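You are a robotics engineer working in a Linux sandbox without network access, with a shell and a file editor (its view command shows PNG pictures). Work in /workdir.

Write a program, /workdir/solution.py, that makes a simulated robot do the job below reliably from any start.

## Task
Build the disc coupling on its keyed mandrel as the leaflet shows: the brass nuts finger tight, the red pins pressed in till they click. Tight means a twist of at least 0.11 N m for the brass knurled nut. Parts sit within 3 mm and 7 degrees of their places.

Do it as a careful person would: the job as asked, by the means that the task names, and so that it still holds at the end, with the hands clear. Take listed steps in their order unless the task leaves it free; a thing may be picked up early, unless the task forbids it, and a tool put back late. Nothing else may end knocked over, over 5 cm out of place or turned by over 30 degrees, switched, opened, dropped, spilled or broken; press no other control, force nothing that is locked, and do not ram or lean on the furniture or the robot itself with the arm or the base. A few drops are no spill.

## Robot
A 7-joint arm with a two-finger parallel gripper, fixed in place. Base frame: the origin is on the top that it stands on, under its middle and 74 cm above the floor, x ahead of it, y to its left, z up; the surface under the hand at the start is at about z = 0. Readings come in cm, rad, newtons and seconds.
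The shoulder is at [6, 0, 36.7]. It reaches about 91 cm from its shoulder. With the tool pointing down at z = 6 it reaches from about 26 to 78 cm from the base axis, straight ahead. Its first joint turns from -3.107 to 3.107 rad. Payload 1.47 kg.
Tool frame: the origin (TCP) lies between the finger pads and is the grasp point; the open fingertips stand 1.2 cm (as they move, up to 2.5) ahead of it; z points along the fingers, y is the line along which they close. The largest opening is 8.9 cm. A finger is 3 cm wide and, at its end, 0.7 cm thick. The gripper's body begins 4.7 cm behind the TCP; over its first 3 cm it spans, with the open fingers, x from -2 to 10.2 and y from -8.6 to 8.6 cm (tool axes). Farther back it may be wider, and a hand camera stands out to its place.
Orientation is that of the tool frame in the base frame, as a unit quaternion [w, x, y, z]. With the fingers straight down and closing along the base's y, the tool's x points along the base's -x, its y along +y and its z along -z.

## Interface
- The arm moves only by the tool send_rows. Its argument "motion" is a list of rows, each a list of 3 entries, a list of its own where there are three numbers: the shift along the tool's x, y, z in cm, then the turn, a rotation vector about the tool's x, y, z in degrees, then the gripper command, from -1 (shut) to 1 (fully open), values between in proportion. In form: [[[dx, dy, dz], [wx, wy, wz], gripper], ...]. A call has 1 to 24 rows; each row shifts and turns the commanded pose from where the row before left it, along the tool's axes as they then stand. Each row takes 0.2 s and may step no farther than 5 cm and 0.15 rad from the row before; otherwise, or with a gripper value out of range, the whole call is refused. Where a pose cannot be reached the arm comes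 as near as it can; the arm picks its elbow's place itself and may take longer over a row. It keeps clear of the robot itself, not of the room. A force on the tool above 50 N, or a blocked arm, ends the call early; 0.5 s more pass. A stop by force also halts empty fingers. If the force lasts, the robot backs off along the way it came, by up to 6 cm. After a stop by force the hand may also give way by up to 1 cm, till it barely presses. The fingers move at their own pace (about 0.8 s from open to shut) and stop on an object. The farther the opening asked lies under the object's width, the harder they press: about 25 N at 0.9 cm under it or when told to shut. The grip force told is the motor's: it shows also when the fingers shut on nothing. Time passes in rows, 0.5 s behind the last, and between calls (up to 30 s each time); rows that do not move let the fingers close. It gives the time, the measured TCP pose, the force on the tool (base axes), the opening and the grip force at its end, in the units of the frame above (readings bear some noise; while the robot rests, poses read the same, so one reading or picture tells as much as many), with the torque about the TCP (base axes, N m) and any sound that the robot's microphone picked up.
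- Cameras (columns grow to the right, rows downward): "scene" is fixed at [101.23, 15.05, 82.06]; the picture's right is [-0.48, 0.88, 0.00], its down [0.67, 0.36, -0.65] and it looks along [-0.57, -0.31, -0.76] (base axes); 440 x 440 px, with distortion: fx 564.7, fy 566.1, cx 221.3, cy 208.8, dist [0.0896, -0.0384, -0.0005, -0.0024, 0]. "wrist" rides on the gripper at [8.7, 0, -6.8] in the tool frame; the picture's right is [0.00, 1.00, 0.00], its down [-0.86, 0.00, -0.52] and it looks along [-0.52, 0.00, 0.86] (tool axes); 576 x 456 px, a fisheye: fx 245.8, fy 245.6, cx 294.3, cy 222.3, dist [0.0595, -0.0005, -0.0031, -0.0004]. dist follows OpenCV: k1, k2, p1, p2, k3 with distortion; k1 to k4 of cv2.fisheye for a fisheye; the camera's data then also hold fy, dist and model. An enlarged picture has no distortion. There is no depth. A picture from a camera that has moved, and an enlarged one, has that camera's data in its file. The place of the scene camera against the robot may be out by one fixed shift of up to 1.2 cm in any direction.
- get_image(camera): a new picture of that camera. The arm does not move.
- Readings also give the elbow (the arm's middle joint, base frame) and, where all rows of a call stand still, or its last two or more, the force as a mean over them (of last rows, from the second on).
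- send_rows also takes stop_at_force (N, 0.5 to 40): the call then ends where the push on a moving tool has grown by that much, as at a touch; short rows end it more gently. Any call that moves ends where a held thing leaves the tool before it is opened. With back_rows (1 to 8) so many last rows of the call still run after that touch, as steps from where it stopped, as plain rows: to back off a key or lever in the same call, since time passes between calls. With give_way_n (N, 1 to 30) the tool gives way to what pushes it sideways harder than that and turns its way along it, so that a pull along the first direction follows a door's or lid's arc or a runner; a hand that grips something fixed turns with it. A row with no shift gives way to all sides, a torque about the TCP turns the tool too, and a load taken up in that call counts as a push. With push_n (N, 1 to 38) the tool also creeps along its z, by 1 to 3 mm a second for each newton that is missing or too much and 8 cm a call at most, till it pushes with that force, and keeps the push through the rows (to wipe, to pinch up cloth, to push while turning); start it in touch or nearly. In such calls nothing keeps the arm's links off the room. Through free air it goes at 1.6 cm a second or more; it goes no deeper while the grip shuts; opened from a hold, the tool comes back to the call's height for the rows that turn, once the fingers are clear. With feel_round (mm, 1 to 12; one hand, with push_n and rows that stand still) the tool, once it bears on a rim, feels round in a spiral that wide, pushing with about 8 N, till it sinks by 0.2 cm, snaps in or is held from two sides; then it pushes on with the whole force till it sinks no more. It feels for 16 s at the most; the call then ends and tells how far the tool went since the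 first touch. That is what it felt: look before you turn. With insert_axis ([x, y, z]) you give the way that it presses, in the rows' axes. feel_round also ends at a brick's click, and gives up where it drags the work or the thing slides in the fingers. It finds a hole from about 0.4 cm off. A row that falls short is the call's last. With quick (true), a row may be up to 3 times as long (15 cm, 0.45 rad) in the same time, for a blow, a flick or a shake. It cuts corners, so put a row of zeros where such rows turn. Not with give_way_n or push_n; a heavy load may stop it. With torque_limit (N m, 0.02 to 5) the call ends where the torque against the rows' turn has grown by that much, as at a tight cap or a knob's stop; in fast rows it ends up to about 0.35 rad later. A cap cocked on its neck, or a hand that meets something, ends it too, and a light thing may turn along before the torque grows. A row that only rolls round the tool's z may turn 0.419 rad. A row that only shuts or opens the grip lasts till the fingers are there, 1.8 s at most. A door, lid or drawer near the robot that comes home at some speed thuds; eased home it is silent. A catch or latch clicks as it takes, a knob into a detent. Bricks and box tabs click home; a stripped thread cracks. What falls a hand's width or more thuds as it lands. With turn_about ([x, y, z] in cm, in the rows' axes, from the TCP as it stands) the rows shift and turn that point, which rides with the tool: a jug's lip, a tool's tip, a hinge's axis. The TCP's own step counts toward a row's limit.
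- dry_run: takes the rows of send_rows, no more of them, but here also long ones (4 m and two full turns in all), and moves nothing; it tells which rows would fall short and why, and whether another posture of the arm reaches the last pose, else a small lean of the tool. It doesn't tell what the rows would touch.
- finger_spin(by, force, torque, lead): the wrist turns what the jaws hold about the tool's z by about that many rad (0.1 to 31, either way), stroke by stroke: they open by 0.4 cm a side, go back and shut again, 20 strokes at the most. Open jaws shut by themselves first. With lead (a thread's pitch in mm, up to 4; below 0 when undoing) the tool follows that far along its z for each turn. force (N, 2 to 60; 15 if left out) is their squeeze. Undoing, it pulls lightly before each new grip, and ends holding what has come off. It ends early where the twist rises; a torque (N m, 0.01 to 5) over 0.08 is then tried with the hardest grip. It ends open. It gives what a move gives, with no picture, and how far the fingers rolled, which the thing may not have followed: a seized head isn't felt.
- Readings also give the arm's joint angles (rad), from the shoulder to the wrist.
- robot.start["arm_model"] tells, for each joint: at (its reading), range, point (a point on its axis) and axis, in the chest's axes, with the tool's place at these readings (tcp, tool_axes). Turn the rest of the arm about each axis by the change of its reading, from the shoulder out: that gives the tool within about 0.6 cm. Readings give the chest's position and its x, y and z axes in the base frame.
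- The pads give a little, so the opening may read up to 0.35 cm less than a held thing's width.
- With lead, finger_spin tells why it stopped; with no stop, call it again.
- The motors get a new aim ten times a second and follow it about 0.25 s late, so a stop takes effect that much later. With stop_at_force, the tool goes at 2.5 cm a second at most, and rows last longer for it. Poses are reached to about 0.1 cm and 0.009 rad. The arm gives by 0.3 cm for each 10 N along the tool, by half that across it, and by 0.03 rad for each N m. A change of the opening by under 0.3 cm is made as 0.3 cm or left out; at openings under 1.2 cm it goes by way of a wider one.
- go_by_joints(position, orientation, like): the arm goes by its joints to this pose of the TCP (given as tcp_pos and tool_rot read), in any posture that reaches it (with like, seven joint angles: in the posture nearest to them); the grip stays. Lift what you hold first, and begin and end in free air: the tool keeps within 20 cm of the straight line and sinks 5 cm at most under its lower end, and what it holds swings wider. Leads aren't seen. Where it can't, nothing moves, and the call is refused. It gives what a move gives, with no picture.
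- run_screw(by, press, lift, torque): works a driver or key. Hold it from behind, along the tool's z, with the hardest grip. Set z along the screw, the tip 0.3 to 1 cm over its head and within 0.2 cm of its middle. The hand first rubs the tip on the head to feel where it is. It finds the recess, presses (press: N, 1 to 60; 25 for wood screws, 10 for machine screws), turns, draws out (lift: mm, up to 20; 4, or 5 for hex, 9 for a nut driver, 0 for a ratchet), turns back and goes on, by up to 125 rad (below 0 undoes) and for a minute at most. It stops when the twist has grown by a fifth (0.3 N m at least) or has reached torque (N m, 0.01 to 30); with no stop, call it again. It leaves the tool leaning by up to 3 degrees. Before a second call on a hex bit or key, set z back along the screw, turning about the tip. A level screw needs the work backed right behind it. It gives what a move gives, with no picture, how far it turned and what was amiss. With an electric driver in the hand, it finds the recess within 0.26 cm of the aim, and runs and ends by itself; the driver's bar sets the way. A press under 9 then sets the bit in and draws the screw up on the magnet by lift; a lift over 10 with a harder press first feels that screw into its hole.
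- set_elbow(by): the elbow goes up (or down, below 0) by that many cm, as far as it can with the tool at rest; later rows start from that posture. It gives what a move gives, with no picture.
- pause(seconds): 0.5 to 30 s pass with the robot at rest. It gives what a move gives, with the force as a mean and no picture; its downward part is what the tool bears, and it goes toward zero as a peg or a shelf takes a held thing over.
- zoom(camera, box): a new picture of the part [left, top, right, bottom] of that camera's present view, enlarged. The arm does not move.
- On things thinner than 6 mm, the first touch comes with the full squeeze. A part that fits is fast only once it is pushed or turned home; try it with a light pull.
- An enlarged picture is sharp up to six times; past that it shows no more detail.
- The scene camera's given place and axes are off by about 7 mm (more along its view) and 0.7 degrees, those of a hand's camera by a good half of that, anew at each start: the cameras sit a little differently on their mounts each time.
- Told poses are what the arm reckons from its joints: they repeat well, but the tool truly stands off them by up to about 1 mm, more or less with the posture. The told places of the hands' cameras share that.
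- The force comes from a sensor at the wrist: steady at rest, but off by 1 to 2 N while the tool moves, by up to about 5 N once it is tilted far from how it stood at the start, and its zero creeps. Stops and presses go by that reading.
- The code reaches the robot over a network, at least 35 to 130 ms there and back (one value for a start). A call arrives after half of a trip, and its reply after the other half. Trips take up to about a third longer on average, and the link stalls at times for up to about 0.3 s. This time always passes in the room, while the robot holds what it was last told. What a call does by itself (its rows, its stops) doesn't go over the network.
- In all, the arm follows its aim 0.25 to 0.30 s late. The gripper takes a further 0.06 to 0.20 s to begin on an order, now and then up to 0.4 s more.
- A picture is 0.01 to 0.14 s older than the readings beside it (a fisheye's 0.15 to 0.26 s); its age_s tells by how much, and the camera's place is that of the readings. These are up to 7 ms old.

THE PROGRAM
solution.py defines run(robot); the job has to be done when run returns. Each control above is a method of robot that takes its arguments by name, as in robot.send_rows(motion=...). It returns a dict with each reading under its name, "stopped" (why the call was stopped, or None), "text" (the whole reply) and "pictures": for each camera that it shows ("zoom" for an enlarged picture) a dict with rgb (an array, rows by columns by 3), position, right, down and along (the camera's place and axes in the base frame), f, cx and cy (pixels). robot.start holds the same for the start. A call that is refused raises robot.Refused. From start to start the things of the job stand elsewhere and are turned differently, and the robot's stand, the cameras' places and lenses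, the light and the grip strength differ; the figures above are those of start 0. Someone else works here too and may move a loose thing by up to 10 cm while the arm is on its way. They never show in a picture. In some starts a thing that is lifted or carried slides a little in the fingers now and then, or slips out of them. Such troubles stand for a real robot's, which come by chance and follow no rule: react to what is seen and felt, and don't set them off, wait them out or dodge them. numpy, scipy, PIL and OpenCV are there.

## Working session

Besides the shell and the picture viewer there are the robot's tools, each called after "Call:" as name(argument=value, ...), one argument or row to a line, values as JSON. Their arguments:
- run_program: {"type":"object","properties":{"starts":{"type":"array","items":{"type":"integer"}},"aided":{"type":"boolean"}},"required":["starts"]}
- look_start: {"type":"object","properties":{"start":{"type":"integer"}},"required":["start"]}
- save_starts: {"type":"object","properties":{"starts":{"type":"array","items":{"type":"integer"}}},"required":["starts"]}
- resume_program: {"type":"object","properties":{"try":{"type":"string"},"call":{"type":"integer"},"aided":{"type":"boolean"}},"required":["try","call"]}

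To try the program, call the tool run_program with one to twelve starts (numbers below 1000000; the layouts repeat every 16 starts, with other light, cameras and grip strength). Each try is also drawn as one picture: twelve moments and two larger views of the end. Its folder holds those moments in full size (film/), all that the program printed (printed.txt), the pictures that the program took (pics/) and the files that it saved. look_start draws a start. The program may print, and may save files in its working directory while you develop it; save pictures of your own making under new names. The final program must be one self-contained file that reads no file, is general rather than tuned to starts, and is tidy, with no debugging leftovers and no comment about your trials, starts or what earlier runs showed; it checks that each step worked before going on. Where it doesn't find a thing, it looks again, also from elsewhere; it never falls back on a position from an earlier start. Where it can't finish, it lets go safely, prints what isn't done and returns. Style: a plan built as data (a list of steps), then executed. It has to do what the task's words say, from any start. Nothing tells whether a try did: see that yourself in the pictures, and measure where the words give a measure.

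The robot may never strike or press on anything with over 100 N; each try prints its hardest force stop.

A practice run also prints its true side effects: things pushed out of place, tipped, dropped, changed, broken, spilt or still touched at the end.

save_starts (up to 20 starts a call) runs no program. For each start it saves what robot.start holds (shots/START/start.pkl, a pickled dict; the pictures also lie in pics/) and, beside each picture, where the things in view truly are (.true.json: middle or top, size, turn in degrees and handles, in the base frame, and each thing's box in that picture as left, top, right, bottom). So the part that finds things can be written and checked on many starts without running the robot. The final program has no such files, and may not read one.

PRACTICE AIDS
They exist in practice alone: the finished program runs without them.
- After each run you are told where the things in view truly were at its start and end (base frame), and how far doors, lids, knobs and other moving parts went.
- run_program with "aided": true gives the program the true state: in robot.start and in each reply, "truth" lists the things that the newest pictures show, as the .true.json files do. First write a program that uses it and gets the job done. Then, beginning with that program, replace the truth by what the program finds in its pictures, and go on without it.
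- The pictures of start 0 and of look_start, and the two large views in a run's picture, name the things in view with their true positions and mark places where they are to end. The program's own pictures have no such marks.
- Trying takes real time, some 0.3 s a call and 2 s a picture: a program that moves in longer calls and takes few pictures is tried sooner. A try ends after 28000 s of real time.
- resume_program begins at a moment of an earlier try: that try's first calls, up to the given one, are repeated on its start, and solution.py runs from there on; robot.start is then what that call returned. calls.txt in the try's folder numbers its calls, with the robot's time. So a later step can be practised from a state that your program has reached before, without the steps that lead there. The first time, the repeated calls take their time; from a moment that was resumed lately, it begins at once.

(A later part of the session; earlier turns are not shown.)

```bash
cd /workdir; cat src/c_vision.py
```

```text
# ---------------------------------------------------------------- pictures

Body = namedtuple("Body", "shape pose")
Fit = namedtuple("Fit", "pose quality")


def sample(image, pixels):
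    """The image's values at an array of (column, row) places."""
    flat = np.asarray(pixels, np.float32).reshape(-1, 2)
    padded = np.zeros((-(-len(flat) // 512) * 512 or 512, 2), np.float32)
    padded[:len(flat)] = flat
    values = cv2.remap(image, padded.reshape(-1, 512, 2), None, cv2.INTER_LINEAR,
                       borderMode=cv2.BORDER_REPLICATE)
    return values.reshape(len(padded), -1)[:len(flat)].reshape(pixels.shape[:-1] + image.shape[2:])


def chroma(rgb):
    """Red against green and blue against green, whatever the brightness."""
    return (rgb[..., ::2] - rgb[..., 1:2]) / (rgb.sum(axis=-1, keepdims=True) + 0.06)


def edge_features(rgb):
    return np.dstack([(rgb.mean(axis=2) + 0.02) ** 0.6, 1.2 * chroma(rgb)]).astype(np.float32)


def edge_field(features, floor):
    """Edge strength (0 to 1) times the cosine and sine of twice the gradient's angle."""
    dx, dy = (cv2.Sobel(features, cv2.CV_32F, *order, scale=1 / 8) for order in ((1, 0), (0, 1)))
    xx, yy, xy = (dx * dx).sum(axis=2), (dy * dy).sum(axis=2), (dx * dy).sum(axis=2)
    return np.dstack([xx - yy, 2 * xy]) / (xx + yy + floor ** 2)[..., None]


class Mount:
    """By how much a camera truly stands off its told pose."""

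    def __init__(self):
        self.error = np.eye(4)


class Shot:
    """A picture with its camera and the bodies that block its view, such as the hand."""

    def __init__(self, picture, mount, hand=None):
        self.lens = {key: value for key, value in picture.items() if key != "rgb"}
        self.rgb = np.asarray(picture["rgb"], np.float32) / 255
        axes = np.column_stack([picture["right"], picture["down"], picture["along"]])
        self.told = frame(picture["position"], Rotation.from_matrix(axes).as_matrix())
        self.mount, self.hand, self.blockers = mount, hand, [hand] if hand else []
        self.smooth = cv2.GaussianBlur(self.rgb, (0, 0), 0.8)
        self.features = edge_features(self.smooth)

    @property
    def pose(self):
        return self.told @ self.mount.error

    @property
    def eye(self):
        return self.pose[:3, 3]

    def project(self, points, camera=None):
        local = apply(inverse(self.pose if camera is None else camera), points)
        lens, flat, depth = self.lens, local[..., :2], local[..., 2:]
        if lens.get("model") == "fisheye":
            radius = np.linalg.norm(flat, axis=-1, keepdims=True) + 1e-9
            angle = np.minimum(np.arctan2(radius, depth), 1.5)
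            flat = flat * angle * np.polyval([*lens["dist"][::-1], 1], angle ** 2) / radius
        else:
            flat = flat / np.maximum(depth, 1e-3)
            if lens.get("model") == "radial":
                square = np.minimum((flat ** 2).sum(axis=-1, keepdims=True), 1.0)
                flat = flat * (1 + square * (lens["dist"][0] + square * lens["dist"][1]))
        return flat * [lens["f"], lens.get("fy", lens["f"])] + [lens["cx"], lens["cy"]]

    def contains(self, pixels, border=3):
        height, width = self.rgb.shape[:2]
        inside = ((pixels > border) & (pixels < [width - 1 - border, height - 1 - border]))
        inside = inside.all(axis=-1)
        if self.lens.get("model") == "fisheye":
            centre = [self.lens["cx"], self.lens["cy"]]
            inside &= np.linalg.norm(pixels - centre, axis=-1) < 1.05 * self.lens["f"]
        return inside

    def scale(self, point):
        """Pixels per cm at a point."""
        local = apply(inverse(self.pose), point)
        fisheye = self.lens.get("model") == "fisheye"
        return self.lens["f"] / max(np.linalg.norm(local) if fisheye else local[2], 1.0)

    def sees(self, points, others=()):
        seen = self.contains(self.project(points))
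        for shape, pose in [*others, *self.blockers]:
            back = inverse(pose)
            seen &= ~shape.hides(apply(back, points), apply(back, self.eye), 0.03)
        return seen

    def visible_edges(self, body, others=()):
        """The body's edge samples, in its own frame, that nothing hides."""
        eye = apply(inverse(body.pose), self.eye)
        edges = body.shape.edges(eye)
        edges = edges[~body.shape.hides(edges[:, :3], eye, -0.03)]
        return edges[self.sees(apply(body.pose, edges[:, :3]), others)]

    def outline(self, edges):
        """Where edge samples fall in the picture, and their normals there."""
        pixels = self.project(edges[..., :3])
        along = self.project(edges[..., :3] + 0.01 * edges[..., 3:]) - pixels
        along /= np.linalg.norm(along, axis=-1, keepdims=True) + 1e-12
        return pixels, along[..., ::-1] * [1, -1]

    def nearest_edges(self, pixels, normals, reach):
        """Offset along each normal to the most likely edge, and that edge's contrast."""
        steps = np.arange(-reach - 2, reach + 3)
        places = pixels[:, None] + steps[:, None] * normals[:, None]
        beside = (normals[:, ::-1] * [1, -1])[:, None]
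        profile = sum(sample(self.features, places + k * beside) for k in (-1.5, 0, 1.5)) / 3
        slope = np.linalg.norm(profile[:, 2:] - profile[:, :-2], axis=-1)
        before, middle, after = slope[:, :-2], slope[:, 1:-1], slope[:, 2:]
        peaks = (middle >= before) & (middle >= after)
        merit = peaks * np.sqrt(middle) * np.exp(-1.4 * (steps[2:-2] / reach) ** 2)
        best = np.arange(len(pixels)), merit.argmax(axis=1)
        bend = np.minimum(before[best] - 2 * middle[best] + after[best], -1e-6)
        offset = steps[2:-2][best[1]] + np.clip(0.5 * (before[best] - after[best]) / bend, -1, 1)
        return offset, middle[best] * peaks[best]


Match = namedtuple("Match", "shot points targets normals weights scale")


def match_edges(body, shot, others, reach):
    """Pairs the body's visible edge samples with edges up to `reach` cm from them."""
    edges = shot.visible_edges(body, others)
    scale = shot.scale(body.pose[:3, 3])
    pixels, normals = shot.outline(moved(body.pose, edges))
    offset, contrast = shot.nearest_edges(pixels, normals, max(3, int(reach * scale)))
    return Match(shot, edges[:, :3], pixels + offset[:, None] * normals, normals,
                 np.clip((contrast - 0.012) / 0.04, 0, 1), scale)


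def misses(match, pose, camera=None):
    """How far, in pixels, the samples lie from their edges."""
    pixels = match.shot.project(apply(pose, match.points), camera)
    return ((pixels - match.targets) * match.normals).sum(axis=1)


def support(matches, pose):
    """The share of the edge samples that lie on a clear edge."""
    hits = np.concatenate([(abs(misses(m, pose)) < max(1.0, 0.03 * m.scale)) * m.weights
                           for m in matches])
    return float(hits.sum() / max(len(hits), 25))


def robust_step(residuals, weights, noise, value, spread):
    """Re-weighted least squares about `value`, whose prior is zero give or take `spread`."""
    base = residuals(value)
    slopes = np.column_stack([(residuals(value + step) - base) / 1e-4
                              for step in 1e-4 * np.eye(len(value))])
    change = np.zeros(len(value))
    for _ in range(5):
        trust = weights / (1 + ((base + slopes @ change) / noise) ** 2) / (4 * noise) ** 2
        weighted = slopes.T * trust
        change = np.linalg.solve(weighted @ slopes + np.diag(spread ** -2.0),
                                 -weighted @ base - value / spread ** 2)
    return value + change


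def refine(body, shots, spread, others=(), pivot=None, start=None, reach=0.2):
    """Fits a body's pose to pictures.

    The pose may differ from `body.pose` by about `spread`: shifts along and turns about the
    axes of the frame `pivot`.  The search begins at `start`.
    """
    pivot = frame(body.pose[:3, 3]) if pivot is None else pivot
    spread, rest = np.asarray(spread, float), inverse(pivot) @ body.pose

    def pose_at(value):
        return pivot @ twist(value) @ rest

    value = np.zeros(6) if start is None else untwist(inverse(pivot) @ start @ inverse(rest))
    for span in np.geomspace(reach, 0.05, 5):
        matches = [match_edges(Body(body.shape, pose_at(value)), s, others, span) for s in shots]
        noise = np.concatenate([np.full(len(m.points), max(0.5, span * m.scale / 5))
                                for m in matches])
        value = robust_step(lambda v: np.concatenate([misses(m, pose_at(v)) for m in matches]),
                            np.concatenate([m.weights for m in matches]), noise, value, spread)
    return Fit(pose_at(value), support(matches, pose_at(value)))


def best_guesses(body, shot, pivot, ranges, others, count):
    """Tries a grid of poses about `pivot` and returns the best, unlike each other.

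    `ranges` maps an axis (0 to 2 shifts, 3 to 5 turns) to its half range and step.
    """
    axes = [np.arange(-int(half / step + 0.5), int(half / step + 0.5) + 1) * step
            for half, step in (ranges.get(axis, (0, 1)) for axis in range(6))]
    steps = np.array([ranges.get(axis, (0, 1))[1] for axis in range(6)])
    edges = shot.visible_edges(body, others)
    if len(edges) < 10:
        return [body.pose]
    rest = inverse(pivot) @ body.pose
    edges = moved(rest, edges[::len(edges) // 160 + 1])
    blur = max(0.7, 0.5 * min(ranges[a][1] for a in ranges if a < 3) * shot.scale(pivot[:3, 3]))
    field = cv2.GaussianBlur(edge_field(shot.features, 0.012), (0, 0), blur)
    shifts = np.array(list(product(*axes[:3])))
    values, scores = [], []
    for rotation in product(*axes[3:]):
        turned = moved(pivot @ turn(*rotation), edges)
        normals = shot.outline(turned)[1]
        wanted = np.column_stack([normals[:, 0] ** 2 - normals[:, 1] ** 2, 2 * normals.prod(1)])
        pixels = shot.project(turned[:, :3] + (shifts @ pivot[:3, :3].T)[:, None])
        scores.append((sample(field, pixels) * wanted).sum(axis=2).mean(axis=1))
        values.append(np.hstack([shifts, np.tile(rotation, (len(shifts), 1))]))
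    values, scores, guesses = np.vstack(values), np.concatenate(scores), []
    for _ in range(count):
        value = values[scores.argmax()]
        guesses.append(pivot @ twist(value) @ rest)
        scores[(abs(values - value) / steps).max(axis=1) < 1.5] = -1
    return guesses


def locate(body, shots, ranges, spread, others=(), pivot=None, count=4):
    """A coarse search in the first picture, then the best fit to all of them."""
    pivot = frame(body.pose[:3, 3]) if pivot is None else pivot
    fits = [refine(body, shots, spread, others, pivot, guess, reach=1.3 * ranges[0][1] + 0.02)
            for guess in best_guesses(body, shots[0], pivot, ranges, others, count)]
    return max(fits, key=lambda fit: fit.quality)


def locate_plate(plate, shot, reach):
    ranges = {0: (reach, 0.25), 1: (reach, 0.25), 2: (1.5, 0.5), 5: (4 * reach * DEG, 2.5 * DEG)}
    return locate(Body(SHAPES["mandrel"], plate), [shot], ranges, [3, 3, 2, 0.02, 0.02, 1])


def calibrate(mount, plate, shots):
    """Fits the camera's mounting error and the plate's place together to several views."""
    shape = SHAPES["mandrel"]
    spread = np.array([0.5] * 3 + [0.01] * 3 + [5, 5, 0.005, 1e-3, 1e-3, 1])
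    fits = [(shot, locate_plate(plate, shot, 1.5)) for shot in shots]
    views = [(shot, fit.pose) for shot, fit in fits if fit.quality > 0.5]
    if len(views) < 2:
        raise Setback("the mandrel's plate is not in clear view")
    value = np.concatenate([untwist(mount.error), np.zeros(6)])

    def residuals(v):
        return np.concatenate([misses(m, plate @ twist(v[6:]), m.shot.told @ twist(v[:6]))
                               for m in matches])

    matches = [match_edges(Body(shape, pose), shot, (), 0.06) for shot, pose in views]
    for noise in (20, 5, 1.5, 0.8, 0.6, 0.6):
        value = robust_step(residuals, np.concatenate([m.weights for m in matches]), noise,
                            value, spread)
        mount.error, pose = twist(value[:6]), plate @ twist(value[6:])
        if noise < 1:
            matches = [match_edges(Body(shape, pose), shot, (), 0.1) for shot, _ in views]
    return Fit(levelled(pose), support(matches, pose))


def brightness(shots, points, others=()):
    """Median brightness of those of the points that the pictures show; None if too few."""
    values = np.concatenate([sample(shot.smooth, shot.project(points)).mean(axis=1)
                             [shot.sees(points, others)] for shot in shots])
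    return float(np.median(values)) if len(values) >= 3 else None


def turn_to_key(plate, shots):
    """The plate's pose, of two like ones, that has the black key on its x axis."""
    key = [(1.15, 0, z) for z in np.arange(2, 7, 0.5)]
    post = Body(Shape([(disc(0.95), 0, MANDREL_TOP)]), plate)
    return min((plate, plate @ turn(z=np.pi)),
               key=lambda pose: brightness(shots, apply(pose, key), [post]) or 1)
```

```bash
cd /workdir; cat src/d_arm.py src/e_bench.py
```

```text
# ---------------------------------------------------------------- the arm

class Kinematics:
    """The arm's model, for many postures at once."""

    def __init__(self, start):
        model, chest = start["arm_model"], np.array(start["chest position"])
        self.rest = np.array(model["at"])
        self.low, self.high = np.array(model["range"]).T + [[0.06], [-0.06]]
        self.points = np.array(model["point"]) + chest
        self.axes = np.array(model["axis"]) / np.linalg.norm(model["axis"], axis=1)[:, None]
        self.tool = frame(np.array(model["tcp"]) + chest,
                          Rotation.from_matrix(np.array(model["tool_axes"]).T).as_matrix())
        self.shoulder = self.points[1]

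    def forward(self, joints):
        """Tool poses, and a point on and the direction of each joint's axis."""
        rotation, offset = np.tile(np.eye(3), (len(joints), 1, 1)), np.zeros((len(joints), 3))
        points, axes = [], []
        for point, axis, angle in zip(self.points, self.axes, (joints - self.rest).T):
            points.append(rotation @ point + offset)
            axes.append(rotation @ axis)
            rotation = rotation @ Rotation.from_rotvec(angle[:, None] * axis).as_matrix()
            offset = points[-1] - rotation @ point
        poses = np.tile(np.eye(4), (len(joints), 1, 1))
        poses[:, :3, :3], poses[:, :3, 3] = rotation, offset
        return poses @ self.tool, np.stack(points, axis=1), np.stack(axes, axis=1)

    def descend(self, targets, joints, rounds=40):
        """Damped least squares from the given postures; also tells which arrived."""
        joints = np.clip(joints, self.low, self.high)
        for _ in range(rounds):
            poses, points, axes = self.forward(joints)
            turns = targets[:, :3, :3] @ poses[:, :3, :3].transpose(0, 2, 1)
            error = np.hstack([(targets[:, :3, 3] - poses[:, :3, 3]) / 30,
                               Rotation.from_matrix(turns).as_rotvec()])
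            if abs(error).max() < 1e-4:
                break
            slopes = np.concatenate([np.cross(axes, poses[:, None, :3, 3] - points) / 30, axes], 2)
            ease = np.tile([1, 1, 0.3, 1, 0.7, 1, 1], (len(joints), 1))
            for _ in range(2):
                eased = slopes * ease[..., None]
                normal = eased.transpose(0, 2, 1) @ eased + 4e-4 * np.eye(6)
                step = (eased @ np.linalg.solve(normal, error[..., None]))[..., 0] * ease
                ease = ease * ~(((joints <= self.low) & (step < 0))
                                | ((joints >= self.high) & (step > 0)))
            step /= np.maximum(1, abs(step).max(axis=1) / 0.4)[:, None]
            joints = np.clip(joints + step, self.low, self.high)
        return joints, np.linalg.norm(error, axis=1) < 2e-3

    def strain(self, joints):
        """How far a posture is from an easy one: elbow up, joints well within their ranges."""
        room = np.minimum(joints - self.low, self.high - joints)
        return (abs(joints[..., 2]) + 0.3 * abs(joints[..., 4])
                + 3 * np.clip(0.3 - room, 0, None).sum(axis=-1)
                + 3 * np.clip(0.8 - joints[..., 3], 0, None))

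    def wrist(self, poses):
        """Where the wrist is, from the shoulder, for each tool pose."""
        return poses[:, :3, 3] - 22 * poses[:, :3, 2] - self.shoulder

    def solve(self, targets):
        """The easiest posture for each pose, and its strain (infinite if out of reach)."""
        targets = np.asarray(targets)
        bearing = np.arctan2(*self.wrist(targets)[:, 1::-1].T)
        heading = np.arctan2(targets[:, 0, 1], -targets[:, 1, 1])
        seeds = np.tile([0, 0.3, 0, 2.1, 0, 0.7, 0], (3, len(targets), 1))
        seeds[..., 0] = bearing
        seeds[..., 6] = wrap(bearing - heading + np.array([[0], [0.9], [-0.9]]))
        joints, arrived = self.descend(np.tile(targets, (3, 1, 1)), seeds.reshape(-1, 7))
        strain = np.where(arrived, self.strain(joints), np.inf).reshape(3, -1)
        best = strain.argmin(axis=0), np.arange(len(targets))
        return joints.reshape(3, -1, 7)[best], strain[best]

    def follow(self, target, joints):
        """The posture near `joints` that reaches the pose, or None."""
        joints, arrived = self.descend(target[None], np.array([joints], float))
        return joints[0] if arrived[0] else None


class Refusal(Setback):
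    """The robot would not make a move."""


class Arm:
    """The robot's controls, in terms of poses, with its latest readings."""

    def __init__(self, robot):
        self.robot, self.model = robot, Kinematics(robot.start)
        self.mount, self.grip = Mount(), 1.0
        self.note(robot.start)
        self.aimed, self.wide = self.pose, Shot(robot.start["pictures"]["wrist"], self.mount)
        self.camera = inverse(self.pose) @ self.wide.told

    def note(self, reply):
        w, x, y, z = reply["tool_rot"]
        self.pose = frame(reply["tcp_pos"], Rotation.from_quat([x, y, z, w]).as_matrix())
        self.joints, self.opening = np.array(reply["joint angles"]), reply["opening"]
        self.force = np.array(reply.get("mean force", reply["wrist_force"]))
        self.reply = reply
        return reply

    def command(self, name, **arguments):
        try:
            return self.note(getattr(self.robot, name)(**arguments))
        except self.robot.Refused as refusal:
            raise Refusal(f"{name} was refused: {refusal}") from None

    def rows(self, start, target, step):
        """Rows along the straight line between two poses."""
        change = untwist(inverse(start) @ target)
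        count = int(np.ceil(max(np.linalg.norm(change[:3]) / step,
                                np.linalg.norm(change[3:]) / 0.12, 1)))
        turns = Rotation.from_rotvec(np.arange(count)[:, None] * change[3:] / count)
        return [[offset.tolist(), (change[3:] / count / DEG).tolist(), self.grip]
                for offset in turns.inv().apply(change[:3] / count)]

    def still(self, count):
        return [[[0, 0, 0], [0, 0, 0], self.grip]] * count

    def glide(self, target, step=2.0, **options):
        """Moves in a straight line; tells whether it got there without being stopped.

        Rows count from the commanded pose, about which the arm scatters a little, so only a
        share of the last miss is made good.
        """
        start = between(self.aimed, self.pose, 0.3)
        rows, self.aimed = self.rows(start, target, step), target
        for first in range(0, len(rows), 24):
            if self.command("send_rows", motion=rows[first:first + 24], **options)["stopped"]:
                way, gone = (target - start)[:3, 3], (self.pose - start)[:3, 3]
                self.aimed = between(start, target, np.clip(gone @ way / (way @ way + 1e-9), 0, 1))
                return False
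        return True

    def can_glide(self, target):
        rows = self.rows(self.pose, target, 5.0)
        return len(rows) <= 24 and not self.robot.dry_run(motion=rows).get("would fall short")

    def swing(self, posture):
        """Goes by the joints, in legs short enough to keep to an even course."""
        legs = int(np.ceil((abs(posture - self.joints) / [*[0.8] * 6, 1.7]).max()))
        for joints in np.linspace(self.joints, posture, legs + 1)[1:]:
            course = self.model.forward(np.linspace(self.joints, joints, 3)[1:])[0]
            x, y, z, w = Rotation.from_matrix(course[-1, :3, :3]).as_quat().tolist()
            try:
                self.command("go_by_joints", position=course[-1, :3, 3].tolist(),
                             orientation=[w, x, y, z], like=joints.tolist())
                self.aimed = self.pose if self.reply["stopped"] else course[-1]
            except Refusal:
                for pose in course:
                    if not (self.can_glide(pose) and self.glide(pose)):
                        raise
            if self.reply["stopped"]:
                raise Setback(f"the arm was stopped on its way: {self.reply['stopped']}")

    def jaws(self, opening):
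        self.grip = float(np.clip(2 * opening / MAX_OPENING - 1, -1, 1))
        self.command("send_rows", motion=self.still(1))

    def settle(self):
        self.command("pause", seconds=0.5)

    def hand(self):
        return Body(hand_shape(self.opening), self.pose)

    def picture(self):
        return Shot(self.robot.get_image(camera="wrist")["pictures"]["wrist"], self.mount,
                    self.hand())

    def close_up(self, points, margin=0.5):
        """An enlarged picture that takes in the points and `margin` cm round them."""
        camera = self.pose @ self.camera @ self.mount.error
        points = np.reshape(points, (-1, 3))
        pixels = self.wide.project(points, camera)
        border = margin * self.wide.lens["f"] / np.linalg.norm(points[0] - camera[:3, 3])
        half = np.clip(np.ptp(pixels, axis=0).max() / 2 + border, 46, 165)
        size = np.array(self.wide.rgb.shape[1::-1])
        centre = np.clip((pixels.min(axis=0) + pixels.max(axis=0)) / 2, half, size - half)
        box = [int(value) for value in (*(centre - half), *(centre + half))]
        return Shot(self.robot.zoom(camera="wrist", box=box)["pictures"]["zoom"], self.mount,
                    self.hand())


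# ---------------------------------------------------------------- the bench

SEARCH_RANGE, TAPE_TINT = 46, (0.125, -0.185)
WAIST = {"spacer bush": BUSH_HEIGHT / 2, "brass nut": NUT_HEIGHT / 2, "red pin": 2.6}
RADIUS = {"spacer bush": 0.7, "brass nut": 0.8, "red pin": 0.7}
# For each kind, the height of its telling outline and the turn after which that repeats.
OUTLINES = {"pin block": (2.4, np.pi), "nut block": (1.0, np.pi),
            "studded hub": (HUB_HEIGHT, THIRD), "drilled hub": (FLANGE, THIRD),
            "flex ring": (RING_THICKNESS, THIRD), "brass nut": (NUT_HEIGHT, DEG),
            "spacer bush": (BUSH_HEIGHT, DEG)}
UPRIGHT = [0.3, 0.3, 0.01, 1e-4, 1e-4, 0.1]
# How a kind can rest: for each tilt of its axis, in degrees, how high its middle then is.
LYING, PROPPED, INVERTED, TOPPLED = 90, 112, 180, 62.7
STANCES = {"spacer bush": {0: 0.5, LYING: 0.7}, "brass nut": {0: 0.8, LYING: 0.8, INVERTED: 0.8},
           "red pin": {LYING: 0.7, PROPPED: 0.87, INVERTED: 0.6},
           "studded hub": {0: 0, TOPPLED: 1.69}, "drilled hub": {0: 0}, "flex ring": {0: 0}}


class Grid:
    """Square cells over a patch of the bench; arrays on it are indexed [y, x]."""

    def __init__(self, centre, half, cell):
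        self.cell, self.size = cell, int(2 * half / cell)
        self.corner = np.asarray(centre[:2], float) - half

    def points(self, z):
        x, y = np.meshgrid(*(self.corner[:, None] + self.cell * np.arange(self.size)))
        return np.dstack([x, y, np.full_like(x, z)])

    def place(self, row, column):
        return self.corner + self.cell * np.array([column, row])

    def index(self, points):
        cells = np.rint((points[..., :2] - self.corner) / self.cell).astype(int)
        cells = np.clip(cells, 0, self.size - 1)
        return cells[..., 1], cells[..., 0]

    def stencil(self, half):
        steps = self.cell * np.arange(-int(half / self.cell), int(half / self.cell) + 1)
        return np.meshgrid(steps, steps)

    def grow(self, mask, by):
        """The mask grown by so many cm, or shrunk if that is negative."""
        if by < 0:
            return ~self.grow(mask == 0, -by)
        distance = cv2.distanceTransform((mask == 0).astype(np.uint8), cv2.DIST_L2, 5)
        return distance * self.cell <= by

    def peaks(self, score, floor, apart, count):
        score, found = score.copy(), []
        while len(found) < count and score.max() > floor:
            row, column = np.unravel_index(score.argmax(), score.shape)
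            found.append((row, column))
            cv2.circle(score, (int(column), int(row)), int(apart / self.cell), -1, -1)
        return found


def mean_over(image, stencil):
    return cv2.filter2D(image.astype(np.float32), -1, (stencil / stencil.sum()).astype(np.float32),
                        borderType=cv2.BORDER_CONSTANT)


def plate_guesses(shots):
    """Likely poses of the mandrel's plate: blue rectangles of its size with green round them."""
    grid = Grid((10, 0), 85, 0.5)
    points, blue, green, views = grid.points(PLATE_TOP), 0, 0, 0
    for shot in shots:
        pixels = shot.project(points)
        rgb = sample(shot.smooth, pixels)
        seen = shot.contains(pixels) & (rgb.mean(axis=2) > 0.12)
        red_tint, blue_tint = np.moveaxis(chroma(rgb), 2, 0)
        blue = blue + seen * ((blue_tint > 0.03) & (red_tint < -0.05))
        green = green + seen * ((blue_tint < -0.02) & (red_tint < -0.03))
        views = views + seen
    blue, green = blue / np.maximum(views, 1), green / np.maximum(views, 1)
    x, y = grid.stencil(10)
    yaws, scores = np.arange(0, np.pi, 7.5 * DEG), []
    for yaw in yaws:
        distance = slab(-4.8, 4.8, -5.2, 5.2)(*polar(np.hypot(x, y), np.arctan2(y, x) - yaw))
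        scores.append(mean_over(blue - green, distance < 0)
                      + mean_over(green - blue, (distance > 0) & (distance < 2)))
    scores = np.array(scores)
    return [shift(*grid.place(*cell)) @ turn(z=yaws[scores[:, cell[0], cell[1]].argmax()])
            for cell in grid.peaks(scores.max(axis=0), 0.7, 8, 3)]


def bench_tint(shots, plate):
    """The chroma of the bench top, as seen round the plate."""
    places = apply(plate, [(*polar(radius, angle), 0) for radius in (9, 12, 15)
                           for angle in np.arange(0, 2 * np.pi, 0.1)])
    return np.median(np.vstack([chroma(sample(shot.smooth, shot.project(places)))
                                [shot.sees(places)] for shot in shots]), axis=0)


def patches(mask, area):
    """The mask without its specks and without patches smaller than `area`."""
    mask = cv2.morphologyEx(mask.astype(np.uint8), cv2.MORPH_OPEN, np.ones((3, 3)))
    _, labels, stats, _ = cv2.connectedComponentsWithStats(mask)
    return mask & (stats[:, cv2.CC_STAT_AREA] > area)[labels]


def bare_bench(shot, tint, known):
    """The pixels that show the bare bench top, the yellow tape on it or the `known` points."""
    colour, lit = chroma(shot.smooth) - tint, shot.smooth.mean(axis=2) > 0.09
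    bare = patches(lit & (np.linalg.norm(colour, axis=2) < 0.042), 150)
    marks = patches(lit & (np.linalg.norm(colour - TAPE_TINT, axis=2) < 0.045), 300)
    pixels = shot.project(known)
    marks[tuple(pixels[shot.contains(pixels, 0)].astype(int).T[::-1])] = 1
    return (bare | cv2.dilate(marks, np.ones((9, 9)))).astype(np.float32)


def carve(grid, shots, tint, plate, known):
    """How high unknown things may stand on each cell, and on which cells parts may lie.

    Air is free where some picture shows the bare bench through it.  A large hidden area is
    taken for a leaflet, whose face leans away from the plate.
    """
    masks, ground = [bare_bench(shot, tint, known) for shot in shots], grid.points(0)

    def free(points):
        pixels = [shot.project(points) for shot in shots]
        return np.any([(sample(mask, where) > 0.7) & shot.contains(where)
                       for shot, mask, where in zip(shots, masks, pixels)], axis=0)

    bare = grid.grow(grid.grow(free(ground), -0.5), 0.5)
    outline = cv2.convexHull(cv2.findNonZero(bare.astype(np.uint8)))
    top = grid.grow(cv2.fillConvexPoly(np.zeros(bare.shape, np.uint8), outline, 1), -1.5)
    hidden = ~bare
    for shot, mask in zip(shots, masks):
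        pixels = shot.project(ground)
        fingertips = shot.project(apply(shot.hand.pose, (FINGER_HALF_WIDTH, 0, 2.5)))[1]
        hidden |= (shot.contains(pixels) & (pixels[..., 1] < fingertips - 15)
                   & (sample(mask, pixels) < 0.5))
    from_stand = STAND.solids[0][0](ground[..., 0], ground[..., 1])
    hidden &= from_stand > 3
    large = hidden & grid.grow(grid.grow(hidden, -8), 11)
    large = top & grid.grow(grid.grow(large, 5), -5)
    heights, small = np.float32(STAND_TOP * (from_stand < 0.2)), top & hidden & ~large
    levels = [0.8, 1.2, *np.arange(1.6, 4.1, 0.6), *np.arange(5, 10)]
    for z, above in zip(levels, levels[1:]):
        heights[small] = np.where(free(ground[small] + z * UP), heights[small], above)
    heights = np.maximum(heights, 7 * (grid.grow(heights > 6.5, 1) & (from_stand > 2)))
    heights[np.linalg.norm(ground, axis=2) < COLUMN_RADIUS] = COLUMN_TOP
    inward = -np.sign((ground - plate[:3, 3]) @ plate[:3, 0])[..., None] * plate[:3, 0]
    behind = large.copy()
    for depth in np.arange(0.5, 10, 0.5):
        heights[behind] = min(TALLEST, 3 * depth + 1)
        behind &= large[grid.index(ground + depth * inward)]
    return heights, top & ~grid.grow(large, -1.5) & (from_stand > 0)


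def from_above(grid, shots, z, values, channels=2):
    """The mean over the pictures of `values` of each, laid flat on the plane at height z."""
    points = grid.points(z)
    coarse = points[2::4, 2::4]
    total, views = np.zeros((2, *points.shape[:2], channels), np.float32)
    for shot in shots:
        in_view = np.uint8(shot.sees(coarse.reshape(-1, 3))).reshape(coarse.shape[:2])
        in_view = cv2.resize(cv2.erode(in_view, np.ones((3, 3))), points.shape[:2])
        left, top, width, height = cv2.boundingRect(in_view)
        window = np.s_[top:top + height, left:left + width]
        if width:
            total[window] += in_view[window][..., None] * values(shot, shot.project(points[window]))
            views[window] += in_view[window][..., None]
    return total / np.maximum(views, 1.3)


def colours(shot, pixels):
    return sample(shot.features, pixels) * [0.4, 1, 1]


def outline_guesses(grid, shots, shape, z, yaws, count):
    """Upright poses where the edges of a shape at height z match those in the pictures."""
    field = from_above(grid, shots, z, lambda s, at: edge_field(sample(s.features, at), 0.015))
    field = cv2.GaussianBlur(field, (0, 0), 0.7)
    middle, scores = int(shape.extent / grid.cell) + 1, []
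    for yaw in yaws:
        edges = moved(turn(z=yaw), shape.rims[abs(shape.rims[:, 2] - z) < 0.1])
        columns, rows = (np.rint(edges[:, :2] / grid.cell).astype(int) + middle).T
        kernel = np.zeros((2 * middle + 1, 2 * middle + 1, 2), np.float32)
        dx, dy = edges[:, 3:5].T
        wanted = np.column_stack([dy ** 2 - dx ** 2, -2 * dx * dy])
        np.add.at(kernel, (rows, columns), wanted / len(edges))
        scores.append(sum(cv2.filter2D(field[..., k], -1, kernel[..., k]) for k in (0, 1)))
    scores = np.array(scores)
    return [shift(*grid.place(*cell)) @ turn(z=yaws[scores[:, cell[0], cell[1]].argmax()])
            for cell in grid.peaks(scores.max(axis=0), 0.15, 1.2, count)]


class Part:
    """A thing of the job, where it was last seen and, on the stack, which slot it takes."""

    def __init__(self, kind, pose, slot=None):
        self.kind, self.shape, self.pose, self.slot = kind, SHAPES[kind], pose, slot

    @property
    def body(self):
        return Body(self.shape, self.pose)

    @property
    def middle(self):
        """The middle of a sleeve or of a pin's head; for other things, that of the foot."""
        return apply(self.pose, (0, 0, WAIST.get(self.kind, 0)))

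    @property
    def tilt(self):
        """The tilt of the stance that is nearest to the part's pose."""
        seen = lean_between(self.pose, frame()) / DEG
        return min((0, *STANCES.get(self.kind, ())), key=lambda tilt: abs(tilt - seen))

    @property
    def heading(self):
        """The way that the foot of a part on its side points."""
        return np.arctan2(-self.pose[1, 2], -self.pose[0, 2])

    @property
    def points(self):
        return apply(self.pose, self.shape.skin)

    def covers(self, place, margin=0.4):
        """Whether the part, seen from above, comes within `margin` of a place."""
        points = np.vstack([self.points, self.middle])
        return np.hypot(*(points[:, :2] - place[:2]).T).min() < margin


def joined(parts):
    """Upright parts as one body, in the frame of the first."""
    def placed(outline, back):
        return lambda x, y: outline(*(row[0] * x + row[1] * y + row[3] for row in back[:2]))

    solids, rims, barrels = [], [], []
    for part in parts:
        local = inverse(parts[0].pose) @ part.pose
        solids += [(placed(outline, inverse(local)), bottom + local[2, 3], top + local[2, 3])
                   for outline, bottom, top in part.shape.solids]
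        barrels += [(*apply(local, (x, y, 0))[:2], radius, bottom + local[2, 3], top + local[2, 3])
                    for x, y, radius, bottom, top in part.shape.barrels]
        rims.append(moved(local, part.shape.rims))
    return Body(Shape(solids, rims, barrels), parts[0].pose)


def resting(kind, place, heading, tilt):
    """A part that rests on `place` in one of its stances, with its foot towards `heading`."""
    middle = shift(*place[:2], place[2] + STANCES[kind][tilt]) @ turn(z=heading)
    return Part(kind, middle @ turn(y=-tilt * DEG) @ turn(z=np.pi) @ shift(z=-WAIST.get(kind, 0)))


def locate_loose(part, shots, others=(), reach=0.6, swivel=9 * DEG, count=4):
    """Fits a resting part that may have shifted and turned about the vertical.

    An inverted nut gets a bonus, since it matches the upright outline nearly as well.
    """
    rounded, propped = part.kind in WAIST and part.tilt in (0, INVERTED), part.tilt == PROPPED
    ranges = {0: (reach, reach / 6), 1: (reach, reach / 6), 5: (0 if rounded else swivel, 3 * DEG)}
    spread = [reach / 2, reach / 2, 0.015 + 0.1 * propped, 1e-4, 0.003 + 0.1 * propped, 0.2]
    pose, quality = locate(part.body, shots, ranges, spread, others,
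                           frame(part.middle) @ turn(z=part.heading), count)
    return Fit(pose, quality + 0.13 * (part.kind == "brass nut" and part.tilt == INVERTED))


def identify(kind, place, shots, others=()):
    """The best fit of a part that rests near `place`, whichever way up and round."""
    fits = []
    for tilt in STANCES[kind]:
        count = 1 if kind in WAIST and tilt in (0, INVERTED) else 12
        fits += [locate_loose(resting(kind, place, heading, tilt), shots[:1], others,
                              0.6 if kind in WAIST else 2.4, 15 * DEG, 1)
                 for heading in np.arange(count) * 30 * DEG]
    fits.sort(key=lambda fit: -fit.quality)
    return max((locate_loose(Part(kind, fit.pose), shots, others, 0.3, 6 * DEG, 1)
                for fit in fits[:3]), key=lambda fit: fit.quality)


def newcomers(shots, earlier, plate, size):
    """Blobs that the earlier pictures do not show, the most striking first; a nut has size 1."""
    grid = Grid(plate[:3, 3], SEARCH_RANGE, 0.125 * size)
    now, before = (mean_over(from_above(grid, views, 0.6 + size / 2, colours, 3),
                             disc(0.6 * size)(*grid.stencil(0.7 * size)) < 0)
                   for views in (shots, earlier))
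    around = [np.roll(now, step, (0, 1))
              for step in np.rint(polar(13, np.arange(16) * np.pi / 8)).astype(int).T]
    contrast = np.min([np.linalg.norm(now - other, axis=2) for other in [before, *around]], axis=0)
    return [grid.place(*cell) for cell in grid.peaks(contrast, 0.015, 1.3 * size, 200)]


def shank_heading(head, shots):
    """The way from a pin's head along which a narrow streak stands out from its ground."""
    headings = np.arange(0, 2 * np.pi, 4 * DEG)
    strip = np.array([[(x, y, 0) for x in np.arange(1.0, 2.3, 0.2)] for y in (-0.55, 0, 0.55)])
    points, score = np.array([head + apply(turn(z=heading), strip) for heading in headings]), 0
    for shot in shots:
        left, middle, right = np.moveaxis(sample(shot.features, shot.project(points)), 1, 0)
        score += np.minimum(*np.linalg.norm([middle - left, middle - right], axis=-1)).mean(axis=1)
    return headings[(score + np.roll(score, 1) + np.roll(score, -1)).argmax()]


def turn_to_keyway(pose, shots, others=()):
    """The hub's pose among three like ones that has the dark keyway on its x axis."""
    slot = [(x, y, HUB_HEIGHT) for x in (1.13, 1.2, 1.27) for y in (-0.15, 0, 0.15)]
    poses = [pose @ turn(z=angle) for angle in KEY_SIDE]
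    return min(poses, key=lambda p: brightness(shots, apply(p, slot), others) or 1)


def top_tint(part, shots, tint):
    """How much redder and bluer than the bench a sleeve's top looks in each picture."""
    points = apply(part.pose, arc(0.55, 2 * WAIST[part.kind], 12)[:, :3])
    return np.array([np.median(chroma(sample(shot.smooth, shot.project(points))), axis=0) - tint
                     for shot in shots]).T


def facing(shots, place):
    """The pictures that show a place, the one from straightest above first."""
    return sorted((shot for shot in shots if shot.sees(np.array([place], float))[0]),
                  key=lambda shot: np.hypot(*(shot.eye - place)[:2]))


def find_pins(shots, plate, is_open):
    grid, pins = Grid(plate[:3, 3], SEARCH_RANGE, 0.125), []
    redness = from_above(grid, shots, 1.0, lambda shot, at: chroma(sample(shot.smooth, at)))
    redness = mean_over(np.minimum(redness[..., 0], 0.4), disc(0.6)(*grid.stencil(0.7)) < 0)
    for cell in grid.peaks(redness, 0.23, 1.2, 12):
        head = np.array([*grid.place(*cell), 0.9])
        views = facing(shots, head)[:3]
        if views and is_open(head):
            heading = shank_heading(head, views)
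            tip = apply(inverse(plate), head + [*polar(WAIST["red pin"], heading), 0])
            tilt = PROPPED if SHAPES["mandrel"].covers(tip, 0.1) else LYING
            fit = locate_loose(resting("red pin", head * [1, 1, 0], heading, tilt), views)
            if fit.quality > 0.3:
                pins.append(Part("red pin", fit.pose))
    return pins


def rate_upright(kind, shots, plate, tint, is_open):
    """Upright things of a kind that the pictures may show, each with the quality of its fit."""
    (z, symmetry), sleeve = OUTLINES[kind], kind in WAIST
    grid = Grid(plate[:3, 3], SEARCH_RANGE, 0.125 if sleeve else 0.2)
    yaws = np.arange(0, symmetry, 4 * DEG)
    for guess in outline_guesses(grid, shots, SHAPES[kind], z, yaws, 20 if sleeve else 2):
        views = facing(shots, guess[:3, 3])[:3]
        if views and is_open(guess[:3, 3]):
            pose, quality = refine(Body(SHAPES[kind], guess), views, UPRIGHT, reach=0.25)
            part = Part(kind, turn_to_keyway(pose, views) if "hub" in kind else pose)
            if sleeve:
                red, blue = top_tint(part, views, tint)
                quality += 0.15 if (blue.min() < -0.02) == (kind == "brass nut") else -0.1
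                quality *= red.max() > 0.03
            yield quality, part


def find_parts(shots, plate, tint, is_open):
    """The loose things that stand or lie wherever `is_open` allows, the surest first."""
    found = find_pins(shots, plate, is_open)

    def vacant(place):
        return is_open(place) and not any(part.covers(place) for part in found)

    for kinds in (OUTLINES.keys() - WAIST.keys(), OUTLINES.keys() & WAIST.keys()):
        rated = [pair for kind in kinds for pair in rate_upright(kind, shots, plate, tint, vacant)]
        for quality, part in sorted(rated, key=lambda pair: -pair[0]):
            if quality > 0.6 and vacant(part.middle):
                found.append(part)
    return found
```

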